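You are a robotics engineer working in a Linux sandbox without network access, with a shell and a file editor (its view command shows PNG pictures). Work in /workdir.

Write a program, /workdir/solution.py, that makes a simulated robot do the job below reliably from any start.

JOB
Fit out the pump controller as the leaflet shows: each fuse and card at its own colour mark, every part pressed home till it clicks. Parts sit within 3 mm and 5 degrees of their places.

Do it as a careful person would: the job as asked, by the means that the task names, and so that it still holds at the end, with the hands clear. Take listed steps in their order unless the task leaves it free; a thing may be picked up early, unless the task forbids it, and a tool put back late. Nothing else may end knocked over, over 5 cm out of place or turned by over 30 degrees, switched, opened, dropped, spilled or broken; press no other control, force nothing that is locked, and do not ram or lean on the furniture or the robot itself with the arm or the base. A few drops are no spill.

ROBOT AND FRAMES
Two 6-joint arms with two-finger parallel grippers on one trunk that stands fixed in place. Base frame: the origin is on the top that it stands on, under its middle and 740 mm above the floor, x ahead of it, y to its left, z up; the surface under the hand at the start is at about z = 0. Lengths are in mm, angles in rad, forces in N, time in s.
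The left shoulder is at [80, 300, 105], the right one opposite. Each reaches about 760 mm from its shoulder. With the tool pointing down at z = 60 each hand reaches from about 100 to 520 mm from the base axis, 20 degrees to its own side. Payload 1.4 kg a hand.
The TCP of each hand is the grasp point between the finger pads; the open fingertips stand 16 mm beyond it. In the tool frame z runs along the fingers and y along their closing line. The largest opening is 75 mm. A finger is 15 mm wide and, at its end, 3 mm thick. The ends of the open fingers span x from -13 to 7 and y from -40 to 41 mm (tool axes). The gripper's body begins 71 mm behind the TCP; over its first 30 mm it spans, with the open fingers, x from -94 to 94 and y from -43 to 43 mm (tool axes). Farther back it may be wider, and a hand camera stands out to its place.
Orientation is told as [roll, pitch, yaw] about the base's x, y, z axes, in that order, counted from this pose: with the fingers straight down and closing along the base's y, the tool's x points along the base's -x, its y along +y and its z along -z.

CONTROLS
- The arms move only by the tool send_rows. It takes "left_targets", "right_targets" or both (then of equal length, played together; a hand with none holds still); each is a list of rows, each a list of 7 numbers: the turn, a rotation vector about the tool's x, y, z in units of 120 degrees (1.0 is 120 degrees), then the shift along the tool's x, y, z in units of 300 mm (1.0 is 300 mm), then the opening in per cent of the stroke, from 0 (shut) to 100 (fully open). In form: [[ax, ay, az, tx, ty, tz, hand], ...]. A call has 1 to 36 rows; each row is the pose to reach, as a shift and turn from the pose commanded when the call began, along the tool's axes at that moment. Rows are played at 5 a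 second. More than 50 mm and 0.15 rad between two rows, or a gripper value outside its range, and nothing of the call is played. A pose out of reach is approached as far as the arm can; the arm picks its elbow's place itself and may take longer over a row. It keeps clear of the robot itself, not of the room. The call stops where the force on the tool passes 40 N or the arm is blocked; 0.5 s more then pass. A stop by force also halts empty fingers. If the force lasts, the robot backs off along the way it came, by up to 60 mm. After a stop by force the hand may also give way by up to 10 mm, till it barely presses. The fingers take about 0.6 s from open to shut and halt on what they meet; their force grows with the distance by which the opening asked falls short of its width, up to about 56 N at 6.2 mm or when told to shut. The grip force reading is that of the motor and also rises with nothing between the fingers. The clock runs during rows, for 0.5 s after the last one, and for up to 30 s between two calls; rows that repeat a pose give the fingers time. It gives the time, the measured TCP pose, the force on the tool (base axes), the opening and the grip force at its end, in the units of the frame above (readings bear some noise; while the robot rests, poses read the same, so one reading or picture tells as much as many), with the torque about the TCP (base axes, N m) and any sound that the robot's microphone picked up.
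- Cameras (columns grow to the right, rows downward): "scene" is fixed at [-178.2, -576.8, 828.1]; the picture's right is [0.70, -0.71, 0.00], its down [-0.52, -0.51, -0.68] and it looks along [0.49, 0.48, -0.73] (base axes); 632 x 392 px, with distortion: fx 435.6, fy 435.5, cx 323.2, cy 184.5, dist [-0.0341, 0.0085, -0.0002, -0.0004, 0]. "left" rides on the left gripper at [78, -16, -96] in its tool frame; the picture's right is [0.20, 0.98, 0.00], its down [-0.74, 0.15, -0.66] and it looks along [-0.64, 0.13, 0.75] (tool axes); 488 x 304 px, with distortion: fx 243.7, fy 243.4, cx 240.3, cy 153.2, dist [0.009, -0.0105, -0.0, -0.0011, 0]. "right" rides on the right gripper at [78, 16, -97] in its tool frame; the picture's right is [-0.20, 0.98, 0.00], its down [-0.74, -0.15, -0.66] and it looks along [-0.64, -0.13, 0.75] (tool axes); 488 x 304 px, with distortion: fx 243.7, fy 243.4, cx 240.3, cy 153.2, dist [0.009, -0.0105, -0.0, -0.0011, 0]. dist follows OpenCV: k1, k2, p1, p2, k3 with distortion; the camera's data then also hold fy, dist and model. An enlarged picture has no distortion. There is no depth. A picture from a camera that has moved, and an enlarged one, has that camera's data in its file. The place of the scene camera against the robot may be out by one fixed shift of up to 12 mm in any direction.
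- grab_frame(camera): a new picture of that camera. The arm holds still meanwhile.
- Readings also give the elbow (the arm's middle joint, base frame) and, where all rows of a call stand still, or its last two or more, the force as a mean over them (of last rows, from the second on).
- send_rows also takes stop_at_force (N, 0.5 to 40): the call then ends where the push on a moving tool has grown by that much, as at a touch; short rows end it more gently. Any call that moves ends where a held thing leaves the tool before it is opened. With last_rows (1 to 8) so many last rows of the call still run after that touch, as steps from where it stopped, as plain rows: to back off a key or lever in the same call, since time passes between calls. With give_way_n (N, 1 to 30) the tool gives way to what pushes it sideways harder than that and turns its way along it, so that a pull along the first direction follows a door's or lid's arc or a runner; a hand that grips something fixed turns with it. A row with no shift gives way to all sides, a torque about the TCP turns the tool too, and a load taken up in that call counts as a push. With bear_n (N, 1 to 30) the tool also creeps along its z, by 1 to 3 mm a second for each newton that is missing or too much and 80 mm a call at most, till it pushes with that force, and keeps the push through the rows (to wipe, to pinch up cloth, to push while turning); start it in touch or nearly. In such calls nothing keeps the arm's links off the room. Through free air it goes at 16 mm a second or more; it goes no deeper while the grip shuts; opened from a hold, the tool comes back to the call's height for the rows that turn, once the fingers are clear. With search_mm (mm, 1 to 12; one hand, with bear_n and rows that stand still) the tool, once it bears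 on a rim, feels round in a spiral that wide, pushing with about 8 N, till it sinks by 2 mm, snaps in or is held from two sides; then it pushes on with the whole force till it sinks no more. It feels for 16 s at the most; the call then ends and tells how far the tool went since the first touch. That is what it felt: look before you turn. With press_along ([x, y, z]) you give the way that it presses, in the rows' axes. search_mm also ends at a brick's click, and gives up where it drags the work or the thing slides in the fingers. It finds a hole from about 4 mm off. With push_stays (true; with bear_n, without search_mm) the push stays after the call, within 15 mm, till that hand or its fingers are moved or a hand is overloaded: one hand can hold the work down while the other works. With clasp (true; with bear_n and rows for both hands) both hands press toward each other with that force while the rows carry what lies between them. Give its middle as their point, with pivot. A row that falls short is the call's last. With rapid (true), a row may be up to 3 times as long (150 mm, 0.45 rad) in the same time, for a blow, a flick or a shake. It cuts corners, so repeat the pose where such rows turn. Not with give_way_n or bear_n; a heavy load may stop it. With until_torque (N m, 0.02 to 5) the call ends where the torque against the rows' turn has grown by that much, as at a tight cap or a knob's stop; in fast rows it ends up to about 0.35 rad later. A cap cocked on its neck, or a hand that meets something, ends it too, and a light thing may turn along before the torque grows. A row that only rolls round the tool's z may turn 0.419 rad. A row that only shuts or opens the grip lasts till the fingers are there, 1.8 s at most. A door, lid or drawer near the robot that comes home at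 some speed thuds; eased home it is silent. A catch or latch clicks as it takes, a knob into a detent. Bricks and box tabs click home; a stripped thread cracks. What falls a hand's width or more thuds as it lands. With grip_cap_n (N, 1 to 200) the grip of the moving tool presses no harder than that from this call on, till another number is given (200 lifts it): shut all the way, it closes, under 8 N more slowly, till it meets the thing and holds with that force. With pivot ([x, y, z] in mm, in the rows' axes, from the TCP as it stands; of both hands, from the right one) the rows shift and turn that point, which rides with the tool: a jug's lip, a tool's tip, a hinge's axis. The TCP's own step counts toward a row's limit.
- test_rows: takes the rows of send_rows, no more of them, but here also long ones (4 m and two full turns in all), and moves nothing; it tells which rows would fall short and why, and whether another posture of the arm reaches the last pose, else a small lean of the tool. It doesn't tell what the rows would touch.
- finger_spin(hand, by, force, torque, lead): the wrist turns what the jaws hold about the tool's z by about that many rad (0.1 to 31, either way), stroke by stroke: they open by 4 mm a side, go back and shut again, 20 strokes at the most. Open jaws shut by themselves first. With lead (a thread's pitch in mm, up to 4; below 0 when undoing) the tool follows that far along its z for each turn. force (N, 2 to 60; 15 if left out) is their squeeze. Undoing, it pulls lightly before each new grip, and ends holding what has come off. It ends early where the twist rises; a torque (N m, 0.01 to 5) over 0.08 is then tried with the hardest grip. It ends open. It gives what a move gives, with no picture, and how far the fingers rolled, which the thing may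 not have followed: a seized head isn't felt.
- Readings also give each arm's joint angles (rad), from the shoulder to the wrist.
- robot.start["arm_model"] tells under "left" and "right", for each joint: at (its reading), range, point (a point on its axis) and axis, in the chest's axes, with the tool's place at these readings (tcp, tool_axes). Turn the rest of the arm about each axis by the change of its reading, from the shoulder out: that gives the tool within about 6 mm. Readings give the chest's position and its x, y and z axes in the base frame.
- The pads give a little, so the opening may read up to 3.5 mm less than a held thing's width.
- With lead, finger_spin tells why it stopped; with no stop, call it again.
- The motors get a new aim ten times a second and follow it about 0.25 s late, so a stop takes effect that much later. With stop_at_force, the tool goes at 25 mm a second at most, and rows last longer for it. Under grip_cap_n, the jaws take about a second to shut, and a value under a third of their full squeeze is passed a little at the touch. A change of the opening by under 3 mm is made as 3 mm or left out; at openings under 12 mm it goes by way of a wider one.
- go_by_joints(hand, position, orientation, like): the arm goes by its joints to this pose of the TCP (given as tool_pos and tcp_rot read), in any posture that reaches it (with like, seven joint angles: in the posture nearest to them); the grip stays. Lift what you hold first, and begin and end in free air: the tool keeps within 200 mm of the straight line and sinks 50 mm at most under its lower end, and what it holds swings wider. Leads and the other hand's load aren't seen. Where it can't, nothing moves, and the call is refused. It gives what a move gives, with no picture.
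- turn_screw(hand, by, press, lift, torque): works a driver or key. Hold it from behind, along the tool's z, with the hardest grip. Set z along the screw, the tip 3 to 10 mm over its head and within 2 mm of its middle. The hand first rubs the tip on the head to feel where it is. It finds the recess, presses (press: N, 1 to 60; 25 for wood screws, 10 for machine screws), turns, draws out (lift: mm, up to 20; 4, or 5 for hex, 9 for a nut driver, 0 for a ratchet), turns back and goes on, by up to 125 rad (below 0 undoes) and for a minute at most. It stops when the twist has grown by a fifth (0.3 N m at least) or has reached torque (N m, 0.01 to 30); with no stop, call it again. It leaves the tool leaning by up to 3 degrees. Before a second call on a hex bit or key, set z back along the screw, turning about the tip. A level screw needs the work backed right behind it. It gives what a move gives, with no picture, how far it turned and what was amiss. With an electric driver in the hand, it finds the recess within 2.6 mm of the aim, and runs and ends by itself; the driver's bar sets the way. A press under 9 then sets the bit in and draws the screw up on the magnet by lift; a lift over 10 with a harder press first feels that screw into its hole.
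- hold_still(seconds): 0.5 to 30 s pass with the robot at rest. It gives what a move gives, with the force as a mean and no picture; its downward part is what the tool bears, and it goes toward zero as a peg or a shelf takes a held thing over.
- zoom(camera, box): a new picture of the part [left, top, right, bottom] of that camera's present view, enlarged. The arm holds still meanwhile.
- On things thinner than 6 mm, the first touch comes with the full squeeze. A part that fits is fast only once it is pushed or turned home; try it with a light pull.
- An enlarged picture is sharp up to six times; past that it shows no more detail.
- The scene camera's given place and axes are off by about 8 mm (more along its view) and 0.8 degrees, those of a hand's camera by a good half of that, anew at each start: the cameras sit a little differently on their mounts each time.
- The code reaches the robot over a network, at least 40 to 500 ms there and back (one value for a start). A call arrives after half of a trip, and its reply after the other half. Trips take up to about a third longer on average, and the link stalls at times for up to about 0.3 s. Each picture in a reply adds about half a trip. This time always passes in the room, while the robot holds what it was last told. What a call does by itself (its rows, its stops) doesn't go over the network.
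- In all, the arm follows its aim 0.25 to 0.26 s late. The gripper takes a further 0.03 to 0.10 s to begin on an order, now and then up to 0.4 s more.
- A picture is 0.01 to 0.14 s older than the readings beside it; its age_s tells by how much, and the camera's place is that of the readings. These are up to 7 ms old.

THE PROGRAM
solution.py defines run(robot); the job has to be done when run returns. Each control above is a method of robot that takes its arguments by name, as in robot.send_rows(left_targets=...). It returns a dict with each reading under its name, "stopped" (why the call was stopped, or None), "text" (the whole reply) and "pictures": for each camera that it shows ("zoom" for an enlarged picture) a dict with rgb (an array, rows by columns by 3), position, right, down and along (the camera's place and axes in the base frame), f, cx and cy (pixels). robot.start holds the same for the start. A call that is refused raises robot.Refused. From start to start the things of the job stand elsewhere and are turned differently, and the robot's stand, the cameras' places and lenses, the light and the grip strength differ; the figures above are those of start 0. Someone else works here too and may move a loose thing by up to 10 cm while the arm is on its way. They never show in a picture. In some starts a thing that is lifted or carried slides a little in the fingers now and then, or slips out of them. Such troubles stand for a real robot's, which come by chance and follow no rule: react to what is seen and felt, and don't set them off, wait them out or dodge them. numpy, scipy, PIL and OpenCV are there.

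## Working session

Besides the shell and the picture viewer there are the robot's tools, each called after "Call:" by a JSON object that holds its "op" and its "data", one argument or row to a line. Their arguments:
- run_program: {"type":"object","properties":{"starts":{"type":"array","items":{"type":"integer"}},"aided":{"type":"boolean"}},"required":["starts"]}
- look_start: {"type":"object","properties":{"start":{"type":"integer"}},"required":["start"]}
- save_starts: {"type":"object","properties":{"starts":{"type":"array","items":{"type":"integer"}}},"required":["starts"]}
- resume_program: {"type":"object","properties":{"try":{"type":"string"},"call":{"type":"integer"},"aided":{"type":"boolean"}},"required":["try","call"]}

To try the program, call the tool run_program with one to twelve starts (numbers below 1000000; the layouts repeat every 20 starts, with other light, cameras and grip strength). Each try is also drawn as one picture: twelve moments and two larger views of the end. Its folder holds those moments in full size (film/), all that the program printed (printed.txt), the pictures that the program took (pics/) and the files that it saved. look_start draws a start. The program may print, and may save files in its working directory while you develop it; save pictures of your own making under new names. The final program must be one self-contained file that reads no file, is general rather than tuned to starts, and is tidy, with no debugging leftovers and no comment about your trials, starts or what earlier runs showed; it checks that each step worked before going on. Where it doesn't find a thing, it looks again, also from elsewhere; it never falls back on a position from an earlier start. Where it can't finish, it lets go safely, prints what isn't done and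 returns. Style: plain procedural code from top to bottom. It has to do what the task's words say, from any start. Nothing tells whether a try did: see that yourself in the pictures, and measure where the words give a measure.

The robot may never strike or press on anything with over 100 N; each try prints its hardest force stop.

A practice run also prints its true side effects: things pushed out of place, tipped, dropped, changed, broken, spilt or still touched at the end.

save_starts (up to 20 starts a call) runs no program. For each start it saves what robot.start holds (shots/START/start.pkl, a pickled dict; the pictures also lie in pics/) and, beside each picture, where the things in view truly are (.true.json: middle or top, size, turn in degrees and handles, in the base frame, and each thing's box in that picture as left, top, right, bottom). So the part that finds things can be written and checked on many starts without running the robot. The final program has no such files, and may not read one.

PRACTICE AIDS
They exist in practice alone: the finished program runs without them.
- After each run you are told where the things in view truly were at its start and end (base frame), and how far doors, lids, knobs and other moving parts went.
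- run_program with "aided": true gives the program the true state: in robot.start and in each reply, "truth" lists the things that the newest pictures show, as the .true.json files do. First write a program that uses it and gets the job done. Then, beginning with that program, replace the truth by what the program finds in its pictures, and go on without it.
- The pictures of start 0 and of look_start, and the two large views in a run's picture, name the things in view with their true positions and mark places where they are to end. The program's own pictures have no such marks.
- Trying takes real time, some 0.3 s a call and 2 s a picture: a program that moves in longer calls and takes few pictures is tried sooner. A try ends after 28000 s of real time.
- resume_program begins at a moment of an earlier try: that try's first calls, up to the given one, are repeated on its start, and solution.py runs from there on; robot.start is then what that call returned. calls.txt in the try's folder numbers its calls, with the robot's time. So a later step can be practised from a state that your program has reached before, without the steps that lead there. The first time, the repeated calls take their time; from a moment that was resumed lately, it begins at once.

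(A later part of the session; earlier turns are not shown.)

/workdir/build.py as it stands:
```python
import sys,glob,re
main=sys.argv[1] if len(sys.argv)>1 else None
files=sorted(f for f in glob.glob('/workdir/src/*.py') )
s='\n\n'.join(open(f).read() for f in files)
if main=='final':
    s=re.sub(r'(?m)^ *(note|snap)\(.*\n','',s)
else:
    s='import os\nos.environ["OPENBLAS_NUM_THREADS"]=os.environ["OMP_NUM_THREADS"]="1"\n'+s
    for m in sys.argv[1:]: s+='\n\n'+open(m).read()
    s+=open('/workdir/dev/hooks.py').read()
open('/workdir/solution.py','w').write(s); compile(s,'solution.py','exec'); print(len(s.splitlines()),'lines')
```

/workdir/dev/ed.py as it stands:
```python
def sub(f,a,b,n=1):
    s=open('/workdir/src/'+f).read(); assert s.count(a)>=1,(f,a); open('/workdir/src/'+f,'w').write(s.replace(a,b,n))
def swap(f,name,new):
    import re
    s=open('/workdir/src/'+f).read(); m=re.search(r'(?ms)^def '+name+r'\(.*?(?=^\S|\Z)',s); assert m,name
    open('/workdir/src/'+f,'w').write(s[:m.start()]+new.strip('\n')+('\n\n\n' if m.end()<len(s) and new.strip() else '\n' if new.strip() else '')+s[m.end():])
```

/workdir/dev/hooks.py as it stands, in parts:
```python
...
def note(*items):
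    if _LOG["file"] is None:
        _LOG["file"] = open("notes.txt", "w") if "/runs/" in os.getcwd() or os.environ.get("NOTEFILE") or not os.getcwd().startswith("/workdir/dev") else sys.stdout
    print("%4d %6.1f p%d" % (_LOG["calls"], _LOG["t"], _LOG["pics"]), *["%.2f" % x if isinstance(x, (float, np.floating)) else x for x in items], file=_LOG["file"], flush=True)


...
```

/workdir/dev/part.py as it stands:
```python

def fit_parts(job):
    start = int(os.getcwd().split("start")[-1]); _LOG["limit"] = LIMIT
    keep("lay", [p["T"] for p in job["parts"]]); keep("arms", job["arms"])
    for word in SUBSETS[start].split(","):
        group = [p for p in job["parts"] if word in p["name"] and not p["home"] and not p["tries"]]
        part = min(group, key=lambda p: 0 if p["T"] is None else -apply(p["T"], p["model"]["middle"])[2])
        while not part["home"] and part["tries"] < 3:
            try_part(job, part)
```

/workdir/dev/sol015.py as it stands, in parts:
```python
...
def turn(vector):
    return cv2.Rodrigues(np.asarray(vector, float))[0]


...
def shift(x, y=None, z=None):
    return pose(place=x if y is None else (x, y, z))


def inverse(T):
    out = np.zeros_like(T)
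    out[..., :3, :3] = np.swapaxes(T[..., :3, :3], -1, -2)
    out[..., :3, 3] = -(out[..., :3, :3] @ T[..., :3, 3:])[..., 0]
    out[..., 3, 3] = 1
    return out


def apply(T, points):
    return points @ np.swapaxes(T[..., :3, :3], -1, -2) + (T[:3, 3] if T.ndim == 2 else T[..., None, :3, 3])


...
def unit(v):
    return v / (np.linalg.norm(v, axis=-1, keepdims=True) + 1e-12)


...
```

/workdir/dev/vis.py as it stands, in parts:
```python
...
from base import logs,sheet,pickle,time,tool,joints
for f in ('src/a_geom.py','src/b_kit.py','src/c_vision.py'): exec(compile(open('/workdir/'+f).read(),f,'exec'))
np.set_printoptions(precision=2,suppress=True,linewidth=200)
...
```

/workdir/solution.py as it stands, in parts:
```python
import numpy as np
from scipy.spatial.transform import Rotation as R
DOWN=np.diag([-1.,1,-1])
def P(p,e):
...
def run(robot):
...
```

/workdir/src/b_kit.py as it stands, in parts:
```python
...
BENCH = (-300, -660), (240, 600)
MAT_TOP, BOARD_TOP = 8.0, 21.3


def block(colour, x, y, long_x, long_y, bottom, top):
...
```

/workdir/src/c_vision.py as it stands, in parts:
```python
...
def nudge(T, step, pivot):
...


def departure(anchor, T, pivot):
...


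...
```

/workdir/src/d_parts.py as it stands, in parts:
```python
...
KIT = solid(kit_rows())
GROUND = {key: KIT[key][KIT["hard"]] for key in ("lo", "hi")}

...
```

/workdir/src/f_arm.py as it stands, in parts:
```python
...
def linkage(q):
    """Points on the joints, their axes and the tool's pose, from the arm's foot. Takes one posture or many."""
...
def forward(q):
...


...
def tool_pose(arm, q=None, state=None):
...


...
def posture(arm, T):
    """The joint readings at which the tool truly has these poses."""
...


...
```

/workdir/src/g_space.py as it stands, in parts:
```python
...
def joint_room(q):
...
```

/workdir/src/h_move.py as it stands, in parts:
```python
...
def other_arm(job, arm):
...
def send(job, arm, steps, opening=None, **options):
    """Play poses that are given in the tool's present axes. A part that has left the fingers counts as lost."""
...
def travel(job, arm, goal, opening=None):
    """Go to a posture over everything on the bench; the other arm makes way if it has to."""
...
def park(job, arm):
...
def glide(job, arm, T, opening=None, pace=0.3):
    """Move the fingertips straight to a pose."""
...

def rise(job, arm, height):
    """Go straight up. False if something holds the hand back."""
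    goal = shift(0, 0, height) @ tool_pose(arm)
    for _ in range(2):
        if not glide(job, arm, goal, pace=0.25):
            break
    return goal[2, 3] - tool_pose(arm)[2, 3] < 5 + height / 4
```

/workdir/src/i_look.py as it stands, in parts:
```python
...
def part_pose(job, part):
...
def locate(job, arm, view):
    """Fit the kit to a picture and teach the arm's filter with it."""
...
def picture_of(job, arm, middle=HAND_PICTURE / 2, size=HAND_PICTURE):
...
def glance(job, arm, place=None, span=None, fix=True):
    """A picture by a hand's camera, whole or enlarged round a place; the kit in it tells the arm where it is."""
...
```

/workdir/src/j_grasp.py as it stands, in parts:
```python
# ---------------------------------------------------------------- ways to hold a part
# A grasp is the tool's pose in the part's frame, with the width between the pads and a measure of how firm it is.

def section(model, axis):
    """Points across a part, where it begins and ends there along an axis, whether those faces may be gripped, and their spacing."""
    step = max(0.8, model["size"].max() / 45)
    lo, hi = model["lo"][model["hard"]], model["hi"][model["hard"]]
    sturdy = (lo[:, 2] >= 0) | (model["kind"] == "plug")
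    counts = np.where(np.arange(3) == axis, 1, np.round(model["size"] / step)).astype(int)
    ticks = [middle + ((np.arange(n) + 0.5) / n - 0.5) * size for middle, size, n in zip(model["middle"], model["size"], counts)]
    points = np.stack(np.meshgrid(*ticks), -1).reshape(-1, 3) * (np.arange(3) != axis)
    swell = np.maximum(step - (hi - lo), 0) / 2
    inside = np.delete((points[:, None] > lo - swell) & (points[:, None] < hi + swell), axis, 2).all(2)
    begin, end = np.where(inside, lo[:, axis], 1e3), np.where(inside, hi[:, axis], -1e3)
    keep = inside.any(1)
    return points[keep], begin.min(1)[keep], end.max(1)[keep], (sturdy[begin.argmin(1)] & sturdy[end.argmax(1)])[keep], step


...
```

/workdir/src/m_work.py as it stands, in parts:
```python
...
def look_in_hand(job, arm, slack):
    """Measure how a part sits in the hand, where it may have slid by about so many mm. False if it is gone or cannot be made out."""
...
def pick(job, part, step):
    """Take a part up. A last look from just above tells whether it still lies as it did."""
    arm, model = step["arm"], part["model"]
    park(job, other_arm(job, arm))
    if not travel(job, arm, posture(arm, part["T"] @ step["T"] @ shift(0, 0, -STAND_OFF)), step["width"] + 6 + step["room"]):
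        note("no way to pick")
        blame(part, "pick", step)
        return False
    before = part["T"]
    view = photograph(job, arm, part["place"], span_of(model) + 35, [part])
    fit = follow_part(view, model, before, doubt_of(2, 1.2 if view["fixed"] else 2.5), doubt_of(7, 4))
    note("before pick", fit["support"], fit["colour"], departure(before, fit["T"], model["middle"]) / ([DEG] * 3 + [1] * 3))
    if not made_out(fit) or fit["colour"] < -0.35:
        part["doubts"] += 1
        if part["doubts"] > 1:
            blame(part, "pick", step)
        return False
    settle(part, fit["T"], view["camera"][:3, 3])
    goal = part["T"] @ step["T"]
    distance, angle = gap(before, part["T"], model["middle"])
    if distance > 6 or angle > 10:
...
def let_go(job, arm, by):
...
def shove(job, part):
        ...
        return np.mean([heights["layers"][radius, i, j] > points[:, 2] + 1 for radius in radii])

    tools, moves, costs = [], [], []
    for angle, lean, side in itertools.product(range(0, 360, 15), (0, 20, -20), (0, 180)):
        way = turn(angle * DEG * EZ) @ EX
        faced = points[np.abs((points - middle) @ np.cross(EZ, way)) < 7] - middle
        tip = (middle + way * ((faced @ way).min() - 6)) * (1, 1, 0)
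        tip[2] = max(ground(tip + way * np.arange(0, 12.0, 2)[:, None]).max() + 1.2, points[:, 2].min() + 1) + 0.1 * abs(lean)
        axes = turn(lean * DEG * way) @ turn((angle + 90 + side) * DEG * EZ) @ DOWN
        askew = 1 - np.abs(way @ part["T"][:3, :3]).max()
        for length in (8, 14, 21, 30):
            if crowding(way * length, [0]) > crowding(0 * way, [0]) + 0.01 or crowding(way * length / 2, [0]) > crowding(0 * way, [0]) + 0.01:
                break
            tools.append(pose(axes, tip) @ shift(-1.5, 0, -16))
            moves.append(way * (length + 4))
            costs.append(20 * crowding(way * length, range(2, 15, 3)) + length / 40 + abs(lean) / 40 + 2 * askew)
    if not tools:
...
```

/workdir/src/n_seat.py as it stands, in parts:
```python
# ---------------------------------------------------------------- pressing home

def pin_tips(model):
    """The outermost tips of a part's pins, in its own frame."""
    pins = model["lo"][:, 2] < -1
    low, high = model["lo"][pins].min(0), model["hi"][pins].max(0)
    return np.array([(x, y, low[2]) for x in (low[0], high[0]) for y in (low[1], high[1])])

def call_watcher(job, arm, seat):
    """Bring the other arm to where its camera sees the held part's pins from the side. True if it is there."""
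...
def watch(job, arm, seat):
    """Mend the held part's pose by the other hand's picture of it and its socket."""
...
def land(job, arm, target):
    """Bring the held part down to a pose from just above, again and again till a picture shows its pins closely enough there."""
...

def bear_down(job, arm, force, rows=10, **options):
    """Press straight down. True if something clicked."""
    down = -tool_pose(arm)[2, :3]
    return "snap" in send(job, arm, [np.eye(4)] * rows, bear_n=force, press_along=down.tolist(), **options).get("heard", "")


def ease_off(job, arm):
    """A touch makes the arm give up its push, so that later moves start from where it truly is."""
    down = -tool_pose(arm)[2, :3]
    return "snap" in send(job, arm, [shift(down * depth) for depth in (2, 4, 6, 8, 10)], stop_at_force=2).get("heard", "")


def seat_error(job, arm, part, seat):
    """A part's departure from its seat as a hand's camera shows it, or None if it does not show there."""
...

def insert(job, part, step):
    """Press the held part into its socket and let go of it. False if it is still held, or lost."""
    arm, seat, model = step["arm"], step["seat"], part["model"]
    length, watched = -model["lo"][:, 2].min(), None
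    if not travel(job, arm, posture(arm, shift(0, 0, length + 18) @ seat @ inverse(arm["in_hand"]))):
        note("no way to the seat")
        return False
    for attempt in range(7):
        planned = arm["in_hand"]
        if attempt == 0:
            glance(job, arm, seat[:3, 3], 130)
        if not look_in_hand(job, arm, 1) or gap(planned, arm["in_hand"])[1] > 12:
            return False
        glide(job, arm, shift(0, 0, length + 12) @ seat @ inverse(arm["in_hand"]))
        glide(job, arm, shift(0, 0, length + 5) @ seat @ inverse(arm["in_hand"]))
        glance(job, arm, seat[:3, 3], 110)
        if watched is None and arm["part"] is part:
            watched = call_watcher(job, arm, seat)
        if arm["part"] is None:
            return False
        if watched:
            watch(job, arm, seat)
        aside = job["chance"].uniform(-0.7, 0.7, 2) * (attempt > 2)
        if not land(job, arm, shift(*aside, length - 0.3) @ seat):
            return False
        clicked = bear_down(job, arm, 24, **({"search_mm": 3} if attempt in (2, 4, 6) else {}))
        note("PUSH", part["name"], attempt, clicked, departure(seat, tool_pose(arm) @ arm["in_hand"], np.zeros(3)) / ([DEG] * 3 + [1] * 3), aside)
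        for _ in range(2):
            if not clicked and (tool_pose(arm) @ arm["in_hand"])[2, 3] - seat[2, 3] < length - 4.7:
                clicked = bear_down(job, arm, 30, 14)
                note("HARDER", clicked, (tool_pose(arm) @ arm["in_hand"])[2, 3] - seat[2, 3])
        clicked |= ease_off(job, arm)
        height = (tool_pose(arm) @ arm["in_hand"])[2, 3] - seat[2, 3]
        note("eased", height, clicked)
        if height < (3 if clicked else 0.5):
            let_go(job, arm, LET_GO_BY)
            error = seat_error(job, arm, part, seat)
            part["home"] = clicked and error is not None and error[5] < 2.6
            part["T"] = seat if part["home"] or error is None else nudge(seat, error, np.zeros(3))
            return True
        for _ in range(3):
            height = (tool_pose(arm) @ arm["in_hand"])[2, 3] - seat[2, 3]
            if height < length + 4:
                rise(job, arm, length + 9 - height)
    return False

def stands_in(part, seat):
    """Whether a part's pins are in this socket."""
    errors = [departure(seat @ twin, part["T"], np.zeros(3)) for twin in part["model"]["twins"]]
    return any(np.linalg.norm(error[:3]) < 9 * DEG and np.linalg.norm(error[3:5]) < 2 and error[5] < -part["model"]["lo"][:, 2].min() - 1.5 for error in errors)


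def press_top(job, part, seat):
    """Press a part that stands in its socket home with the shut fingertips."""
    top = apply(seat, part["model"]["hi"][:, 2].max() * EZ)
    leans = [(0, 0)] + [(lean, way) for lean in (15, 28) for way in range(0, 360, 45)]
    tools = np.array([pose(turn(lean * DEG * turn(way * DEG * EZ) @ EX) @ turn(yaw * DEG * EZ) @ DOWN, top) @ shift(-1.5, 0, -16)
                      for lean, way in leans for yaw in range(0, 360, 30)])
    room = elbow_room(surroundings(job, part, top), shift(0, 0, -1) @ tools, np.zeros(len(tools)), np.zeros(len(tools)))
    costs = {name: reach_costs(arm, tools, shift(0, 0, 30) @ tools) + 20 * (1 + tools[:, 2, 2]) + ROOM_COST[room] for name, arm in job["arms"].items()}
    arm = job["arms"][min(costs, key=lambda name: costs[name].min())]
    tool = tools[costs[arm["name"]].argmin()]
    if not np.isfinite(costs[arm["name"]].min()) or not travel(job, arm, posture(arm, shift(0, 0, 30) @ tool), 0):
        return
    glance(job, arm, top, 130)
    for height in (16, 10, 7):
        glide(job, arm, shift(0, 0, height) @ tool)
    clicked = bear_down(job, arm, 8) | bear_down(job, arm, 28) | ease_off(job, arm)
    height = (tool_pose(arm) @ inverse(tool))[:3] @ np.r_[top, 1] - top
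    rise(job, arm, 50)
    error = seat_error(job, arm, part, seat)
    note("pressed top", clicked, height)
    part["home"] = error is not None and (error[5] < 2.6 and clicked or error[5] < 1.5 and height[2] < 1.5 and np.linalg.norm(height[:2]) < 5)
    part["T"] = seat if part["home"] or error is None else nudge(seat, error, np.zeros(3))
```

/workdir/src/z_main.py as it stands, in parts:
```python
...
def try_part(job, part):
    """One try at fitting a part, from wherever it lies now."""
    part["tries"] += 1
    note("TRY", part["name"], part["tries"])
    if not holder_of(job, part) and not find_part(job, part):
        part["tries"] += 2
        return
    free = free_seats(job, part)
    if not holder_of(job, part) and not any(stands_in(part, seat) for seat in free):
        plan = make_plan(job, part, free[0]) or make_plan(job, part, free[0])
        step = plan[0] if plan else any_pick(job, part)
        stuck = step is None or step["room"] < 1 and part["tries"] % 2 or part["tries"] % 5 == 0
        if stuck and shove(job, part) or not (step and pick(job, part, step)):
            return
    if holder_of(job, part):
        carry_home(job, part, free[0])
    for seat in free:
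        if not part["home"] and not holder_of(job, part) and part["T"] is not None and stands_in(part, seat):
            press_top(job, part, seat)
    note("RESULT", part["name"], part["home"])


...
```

```bash
cd /workdir; grep -n "^def " src/i_look.py; sed -n '/^def locate/,/^def photograph/p' src/i_look.py; sed -n '/^def photograph/,/^$/p' src/i_look.py; sed -n '/^def solid/,/^$/p' src/c_vision.py
```

```text
10:def view_of(picture):
15:def set_camera(view, camera):
19:def robot_masks(job, arm, margin, bare=None):
33:def part_pose(job, part):
40:def other_parts(job, *but):
44:def finger_line(view, T, width):
63:def measure_mount(job, arm):
95:def locate(job, arm, view):
125:def balance(arm, view, things):
137:def picture_of(job, arm, middle=HAND_PICTURE / 2, size=HAND_PICTURE):
141:def glance(job, arm, place=None, span=None, fix=True):
154:def photograph(job, arm, place=None, span=None, subjects=(), fix=True):
166:def find_kit(start):
189:def in_sight(job, arm, cameras, points):
200:def lookouts(job, arm, count, heights):
213:def first_fix(job, arm):
228:def sweep(job, spots, times):
257:def shown_shares(things, model, T, points):
266:def viewpoints(job, place, costs):
280:def close_look(job, part, place, taken, rivals):
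295:def new_job(robot):
303:def calibrate(job):
321:def bench_spots():
def locate(job, arm, view):
    """Fit the kit to a picture and teach the arm's filter with it."""
    def seen(state):
        return inverse(tool_pose(arm, state=state) @ mount_pose(arm, state))

    forget(arm)
    pivot = apply(tool_pose(arm), TIP)
    anchor, H = sensitivity(arm, seen, pivot)
    doubt = H @ arm["doubt"] @ H.T
    set_camera(view, inverse(anchor))
    others = placed(robot_masks(job, arm, 1.5) + other_parts(job), view["camera"])
    blur = view["f"] * (np.sqrt(np.trace(doubt[:3, :3])) + np.sqrt(np.trace(doubt[3:, 3:])) / 200)
    T, reach = anchor, int(np.clip(2 * blur, 3, 12))
    if blur > 6 and view["f"] < 300:
        T = inverse(best_turn(view, [(KIT, anchor)] + others, min(13, 2 * blur / view["f"] / DEG))) @ anchor
    reaches = [r for r in (12, 9, 6, 4) if r <= reach] + [3, 2, 2]
    fit = fit_edges([(view, np.eye(4), others)], KIT, T, np.linalg.inv(doubt), reaches, pivot, anchor)
    step = departure(anchor, fit["T"], pivot)
    good = fit["support"] > 0.36 and fit["count"] > (25 if arm["fixes"] else 300) and step @ np.linalg.solve(doubt, step) < 150
    note("fix", arm["name"], good, fit["support"], fit["count"], blur, step[:3] / DEG, step[3:])
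    if good:
        learn(arm, seen, pivot, fit)
        arm.update(fixes=arm["fixes"] + 1, misses=0)
    elif fit["count"] > 200:
        arm["misses"] += 1
        arm["doubt"] = arm["doubt"] + np.diag(KIT_SLIP ** 2) * (4 ** min(arm["misses"] - 1, 3) - 1)
    set_camera(view, inverse(seen(arm["state"])))
    return good


def balance(arm, view, things):
    """Take the camera's colour cast out of a picture; the mat tells the cast."""
    if len(arm["hues"]) < 9 and view["fixed"]:
        pixels = pixel_grid(view, 9)
        pixels = pixels[cast(view, placed(things, view["camera"]), pixels)["colour"] == MAT]
        if len(pixels) > 100:
            hue = np.median(sample(view["image"], pixels[:, None])[:, 0], 0) / ALBEDO[MAT]
            arm["hues"].append(hue / hue.mean())
    if arm["hues"]:
        view["image"] = view["image"] / np.median(arm["hues"], 0).astype(np.float32)


def picture_of(job, arm, middle=HAND_PICTURE / 2, size=HAND_PICTURE):
    return view_of(job["robot"].zoom(camera=arm["name"], box=np.r_[middle - size / 2, middle + size / 2].tolist())["pictures"]["zoom"])


def glance(job, arm, place=None, span=None, fix=True):
    """A picture by a hand's camera, whole or enlarged round a place; the kit in it tells the arm where it is."""
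    size, middle = HAND_PICTURE, HAND_PICTURE / 2
    if place is not None:
        lens, spot = job["lenses"][arm["name"]], apply(inverse(tool_pose(arm) @ mount_pose(arm)), place)
        size = HAND_PICTURE * np.clip(span * lens["f"] / max(spot[2], 30) / HAND_PICTURE[1], 1 / 6, 1)
        middle = np.clip(project(lens, spot), size / 2, HAND_PICTURE - size / 2)
    view = picture_of(job, arm, middle, size)
    view["fixed"] = fix and (locate(job, arm, view) or place is not None and locate(job, arm, picture_of(job, arm)))
    set_camera(view, tool_pose(arm) @ mount_pose(arm))
    return view


def photograph(job, arm, place=None, span=None, subjects=(), fix=True):
def photograph(job, arm, place=None, span=None, subjects=(), fix=True):
    """A picture that is ready for finding parts in it. If the other hand holds the subject, its fingers ride with that."""
    view, other = glance(job, arm, place, span, fix), other_arm(job, arm)
    holder = other if any(other["part"] is part for part in subjects) else None
    view["robot"] = robot_masks(job, arm, 1.5 if place is None else 0.6, holder)
    view["things"] = [(KIT, np.eye(4))] + view["robot"] + other_parts(job, *subjects)
    view["riders"] = [(hand_mask(round(holder["width"] * 2) / 2, 0.6), inverse(holder["in_hand"]))] if holder else []
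    balance(arm, view, view["things"])
    background(view, view["things"], [(hand_mask(round(holder["width"]), 5), tool_pose(holder))] if holder else [])
    return view

def solid(rows):
    lo = np.array([row[1] for row in rows], float)
    hi = np.array([row[2] for row in rows], float)
    corners = lo[:, None] + CORNERS * (hi - lo)[:, None]
    hard = (hi - lo).min(1) > 0.2
    ends = corners[:, EDGES].reshape(-1, 2, 3)
    owner = np.repeat(np.arange(len(rows)), 12)
    thin = (hi - lo).argmin(1)[owner]
    keep = hard[owner] | (np.tile(CORNERS[EDGES].min(1), (len(rows), 1))[np.arange(len(owner)), thin] == 1)
    return dict(lo=lo, hi=hi, corners=corners, hard=hard, ends=ends[keep], owner=owner[keep],
                colour=np.array([list(COLOURS).index(row[0]) for row in rows]),
                middle=(lo.min(0) + hi.max(0)) / 2, size=hi.max(0) - lo.min(0))
```

```bash
cd /workdir; cat > dev/e1.py <<'E'
exec(open('/workdir/dev/ed.py').read())
# grasps
sub('j_grasp.py','''    sturdy = (lo[:, 2] >= 0) | (model["kind"] == "plug")
''','''    sturdy = (lo[:, 2] >= 0) | (model["kind"] == "plug")
    if axis == 2:
        lo[sturdy & (np.abs(lo[:, 2]) < 2.5), 2] = 0
''')
sub('j_grasp.py','swell = np.maximum(step - (hi - lo), 0) / 2','swell = np.maximum(step - (hi - lo), 0) / 2 + np.outer(~sturdy, PIN_MARGIN)')
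sub('j_grasp.py','''how firm it is.

def section''','''how firm it is.

PIN_MARGIN = 1.6, 1.6, 0.5


def section''')
# board
sub('d_parts.py','''GROUND = {''','''ON_BOARD = (np.abs(KIT["ends"][..., :2]) < BOARD_SIZE / 2).all((1, 2))
BOARD = dict(KIT, ends=KIT["ends"][ON_BOARD], owner=KIT["owner"][ON_BOARD])
GROUND = {''')
sub('b_kit.py','MAT_TOP, BOARD_TOP = 8.0, 21.3\n','MAT_TOP, BOARD_TOP = 8.0, 21.3\nBOARD_SIZE = np.array([186.5, 306.5])\n')
sub('i_look.py','def locate(job, arm, view):\n    """Fit the kit to a picture','def locate(job, arm, view, model=KIT):\n    """Fit the kit, or the board alone, to a picture')
sub('i_look.py','others)], KIT, T, np.linalg.inv(doubt)','others)], model, T, np.linalg.inv(doubt)')
sub('i_look.py','''    view["fixed"] = fix and (locate(job, arm, view) or place is not None and locate(job, arm, picture_of(job, arm)))
''','''    model = BOARD if place is not None and (np.abs(place[:2]) < BOARD_SIZE / 2).all() else KIT
    view["fixed"] = fix and (locate(job, arm, view, model) or place is not None and locate(job, arm, picture_of(job, arm), model))
''')
# rise
swap('h_move.py','rise','''
def rise(job, arm, height):
    """Go straight up, or inward too where the arm is at full stretch. False if something holds the hand back."""
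    goal = shift(0, 0, height) @ tool_pose(arm)
    inward = unit((arm["base"] - goal)[:3, 3] * (1, 1, 0))
    goal = next((T for T in (shift(inward * mm) @ goal for mm in range(0, 60, 3)) if joint_room(posture(arm, T)) > 0), goal)
    for _ in range(2):
        if not glide(job, arm, goal, pace=0.25):
            break
    return goal[2, 3] - tool_pose(arm)[2, 3] < 5 + height / 4
''')
# shove
sub('m_work.py','''        axes = turn(lean * DEG * way)''','''        if tip[2] > middle[2] + faced[:, 2].max() - 1.8:
            continue
        axes = turn(lean * DEG * way)''')
# press
swap('n_seat.py','bear_down','''
def press(job, arm, point, level, rim):
    """Press a point of the tool straight down to a level, harder and harder till something clicks, and take the load off again.

    Each joint's aim is set beyond it by what it yields under the force, so that the tool neither tilts nor drifts. Above the
    rim's height it gives up early. Gives whether it clicked and how high the point is left."""
    joints, axes, T = linkage(arm["q"])
    yields = np.cross(axes, joints - apply(T, point))[:, 2] / 1000 / STIFFNESS
    start, aim, heard = tool_pose(arm), arm["q"], []
    first = apply(start, point)[2] - level

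    def height(force):
        return apply(tool_pose(arm, arm["q"] - FLEX * force * yields), point)[2] - level

    def aim_at(goal):
        nonlocal aim
        aims = np.linspace(aim, goal, max(5, int(np.abs(goal - aim).max() / 0.03)))
        reply, aim = send(job, arm, inverse(forward(aim)) @ forward(np.r_[aims[1:], aims[-1:]])), goal
        heard.append("snap" in reply.get("heard", ""))
        note("aimed", reply.get(arm["name"] + "_contact_force"), np.kron(np.eye(2), start[:3, :3]) @ departure(start, tool_pose(arm), point) / ([DEG] * 3 + [1] * 3))
        return not reply["stopped"]

    low, going = first, True
    for force in PUSHES:
        ahead = posture(arm, shift(0, 0, max(low - 4, -1) - first) @ start)
        going = aim_at(ahead + force * yields)
        low = height(force)
        note("stage", force, low)
        if not going or any(heard) or force > 8 and low > rim:
            break
    if going and aim_at(ahead + 2 * yields):
        aim_at(arm["q"])
    else:
        send(job, arm, [shift(-start[2, :3] * depth) for depth in (2, 4, 6, 8, 10)], stop_at_force=2)
    return any(heard), height(0)
''')
swap('n_seat.py','ease_off','')
sub('n_seat.py','''pressing home

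''','''pressing home

STIFFNESS, FLEX = np.array([80, 80, 80, 10, 10, 10]), 0.05
PUSHES = 0, 4, 9, 14, 19, 25, 31


''')
swap('n_seat.py','insert','''
def insert(job, part, step):
    """Press the held part into its socket and let go of it. False if it is still held, or lost."""
    arm, seat, model = step["arm"], step["seat"], part["model"]
    length = -model["lo"][:, 2].min()
    if not travel(job, arm, posture(arm, shift(0, 0, length + 18) @ seat @ inverse(arm["in_hand"]))):
        note("no way to the seat")
        return False
    glance(job, arm, seat[:3, 3], 130)
    for attempt, aside in enumerate(ASIDES):
        planned = arm["in_hand"]
        if not look_in_hand(job, arm, 1) or gap(planned, arm["in_hand"])[1] > 12:
            return False
        for above in (12, 5):
            glide(job, arm, shift(0, 0, length + above) @ seat @ inverse(arm["in_hand"]))
        glance(job, arm, seat[:3, 3], 110)
        if arm["part"] is part and call_watcher(job, arm, seat) and arm["part"] is part:
            watch(job, arm, seat)
        if arm["part"] is None or not land(job, arm, shift(*aside, length - 0.3) @ seat):
            return False
        park(job, other_arm(job, arm))
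        clicked, height = press(job, arm, arm["in_hand"][:3, 3], seat[2, 3], length - 2)
        note("PUSH", part["name"], attempt, clicked, height, departure(seat, tool_pose(arm) @ arm["in_hand"], np.zeros(3)) / ([DEG] * 3 + [1] * 3), aside)
        if arm["part"] is None:
            return False
        if clicked and height < 3 or height < length - 3 and look_in_hand(job, arm, 2) and stands_in(model, part_pose(job, part), seat):
            let_go(job, arm, LET_GO_BY)
            error = seat_error(job, arm, part, seat)
            part["home"] = clicked and error is not None and error[5] < 2.6
            part["T"] = seat if part["home"] or error is None else nudge(seat, error, np.zeros(3))
            return True
        for _ in range(3):
            height = (tool_pose(arm) @ arm["in_hand"])[2, 3] - seat[2, 3]
            if height < length + 4:
                rise(job, arm, length + 9 - height)
    return False
''')
sub('n_seat.py','PUSHES = 0, 4, 9, 14, 19, 25, 31\n','PUSHES = 0, 4, 9, 14, 19, 25, 31\nASIDES = (0, 0), (0, 0), (1.1, 0), (-1.1, 0), (0, 1.1), (0, -1.1)\n')
swap('n_seat.py','stands_in','''
def stands_in(model, T, seat):
    """Whether a part with this pose has its pins in a socket."""
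    errors = [departure(seat @ twin, T, np.zeros(3)) for twin in model["twins"]]
    return any(np.linalg.norm(error[:3]) < 9 * DEG and np.linalg.norm(error[3:5]) < 2 and error[5] < -model["lo"][:, 2].min() - 1.5 for error in errors)
''')
sub('z_main.py','any(stands_in(part, seat) for','any(stands_in(part["model"], part["T"], seat) for')
sub('z_main.py','and stands_in(part, seat):','and stands_in(part["model"], part["T"], seat):')
sub('n_seat.py','''    if not np.isfinite(costs[arm["name"]].min()) or not travel(job, arm, posture(arm, shift(0, 0, 30) @ tool), 0):
        return
    glance(job, arm, top, 130)
    for height in (16, 10, 7):
        glide(job, arm, shift(0, 0, height) @ tool)
    clicked = bear_down(job, arm, 8) | bear_down(job, arm, 28) | ease_off(job, arm)
    height = (tool_pose(arm) @ inverse(tool))[:3] @ np.r_[top, 1] - top
''','''    park(job, other_arm(job, arm))
    if not np.isfinite(costs[arm["name"]].min()) or not travel(job, arm, posture(arm, shift(0, 0, 30) @ tool), 0):
        return
    glance(job, arm, top, 130)
    for above in (14, 8, 4, 2):
        glide(job, arm, shift(0, 0, above + max(part["T"][2, 3] - seat[2, 3], 0)) @ tool)
    point = apply(inverse(tool), top)
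    clicked, _ = press(job, arm, point, top[2], np.inf)
    height = apply(tool_pose(arm), point) - top
''')
E
python dev/e1.py; python build.py dev/part.py dev/sub.py; cat dev/sum.py | head -30; cat dev/ins.py | head -30; cat dev/n.sh
```

```text
2634 lines
import sys,re,glob,collections
for pat in sys.argv[1:]:
  for r in sorted(glob.glob('/workdir/runs/'+pat+'*')):
    L=open(r+'/notes.txt').read().splitlines()
    out=[];t0=0;c=collections.Counter();tags=collections.Counter()
    for l in L:
        w=l.split()
        if len(w)<4 or not re.match(r'p\d+$',w[2]): continue
        t=float(w[1]); k=w[3]
        if k=='TRY': t0=t; tags=collections.Counter(); name=''.join(x[0] if i<len(w[4:-1])-1 else x[:4] for i,x in enumerate(w[4:-1]))
        if k=='PUSH': tags['P']+=1
        if k in('LOST','STOPPED','REFUSED','search','shove','rocked','WARN'): tags[{'LOST':'L','STOPPED':'S','REFUSED':'R','search':'s','shove':'v','rocked':'k','WARN':'W'}[k]]+=1
        if k=='put': tags['d']+=1
        if k=='pressed': tags['t']+=1
        if k=='to': tags['h']+=1
        if k=='no': tags['n']+=1
        if k=='TRY': out.append([name,t0,tags,'?'])
        if k=='RESULT': out[-1][3]='' if w[-1]=='True' else '!'
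    end=float(L[-1].split()[1])
    print(r.split('/')[-1],L[-1].split(None,3)[3])
    print('  '+' | '.join('%s%s @%d %s'%(o[0],o[3],o[1],''.join(k+(str(v) if v>1 else '') for k,v in o[2].items())) for o in out))
exec(open('/workdir/dev/lib.py').read())
import re
rows=[]
for pat in sys.argv[2:]:
 for r in sorted(glob.glob('/workdir/runs/'+pat+'*')):
  run_=r.split('/')[-1]; c=calls(run_)[1:]
  cur=None
  for l in open(r+'/notes.txt'):
    w=l.split()
    if len(w)<4 or not w[0].isdigit(): continue
    if w[3]=='plan': plan=re.findall(r"\('(\w+)', '(\w)', ([\d.]+), ([\d.]+)\)",l)
    if w[3]=='watcher': wt=l.split('watcher')[1].strip()
    if w[3]=='TRY': wt=None
    if w[3]=='PUSH':
        m=re.search(r'PUSH (.*) (\d) (True|False) \[(.*?)\]',l); a=int(m[2])
        if a==0:
            i=int(w[0])-1; k=c[i][1]; h='left' if 'left_targets' in k else 'right'; T=read_pose(c[i-1 if c[i-1][0]=='send_rows' else i-2][2],h)
            cur=dict(run=run_[-2:],t=float(w[1]),name=m[1],plan=plan[-1],r=np.hypot(T[0,3]-60,T[1,3]-300*SIDES[h]),z=T[:3,2],y=T[:3,1],n=0,ok=False,wt=wt,first=np.array(m[4].split(),float)); rows.append(cur)
        cur['n']=a+1
    if w[3]=='seated?' and cur: cur['ok']=True; cur=None
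for x in sorted(rows,key=lambda x:(x['name'].split()[-1],x['r'])):
    if sys.argv[1]=='all' or x['n']>1 and sys.argv[1]=='bad' or sys.argv[1] in x['name']:
        print(x['run'],'%5d'%x['t'],x['name'][:10].ljust(10),x['plan'][0][0],*x['plan'][1:],'r%d'%x['r'],'lean%2d'%(np.arccos(-x['z'][2])/DEG),'n',x['n'],'' if x['ok'] else 'FAIL',x['first'].round(1))
import collections
for key,f in (('kind',lambda x:x['name'].split()[-1]),('r',lambda x:int(x['r']//50*50)),('lean',lambda x:int(np.arccos(-x['z'][2])/DEG//10*10)),('firm',lambda x:round(float(x['plan'][2])*5)/5)):
    g=collections.defaultdict(list)
    for x in rows: g[f(x)].append(x)
    print(key,'  '.join('%s:%d/%d(%dF)'%(k,sum(x['n']==1 for x in v),len(v),sum(not x['ok'] for x in v)) for k,v in sorted(g.items())))
#!/bin/bash
# n.sh run [from] [to]: compact notes
awk -v a=${2:-0} -v b=${3:-99999} '$2+0>=a && $2+0<=b && $1 ~ /^[0-9]+$/' /workdir/runs/$1/notes.txt | grep -v " fix .* True\|spotted\| land \|HEARD snap" | cut -c6- | sed 's/  */ /g; s/\[ /[/g; s/ \]/]/g' | cut -c1-${4:-150}
```

```bash
cd /workdir; cat > dev/sub.py <<'E'
LIMIT = 640
SUBSETS = {60: "wireless,green fuse,relay,relay,relay,relay", 61: "relay,red card,relay,relay,relay", 62: "red fuse,blue fuse,processor,relay", 64: "processor,green fuse,plug,relay,card",
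           66: "processor,cooler,converter,relay", 68: "relay,red card,relay,relay,wireless", 65: "wireless,red card,relay,relay", 69: "processor,cooler,card,relay"}
E
python build.py dev/part.py dev/sub.py
```

```text
2634 lines
```

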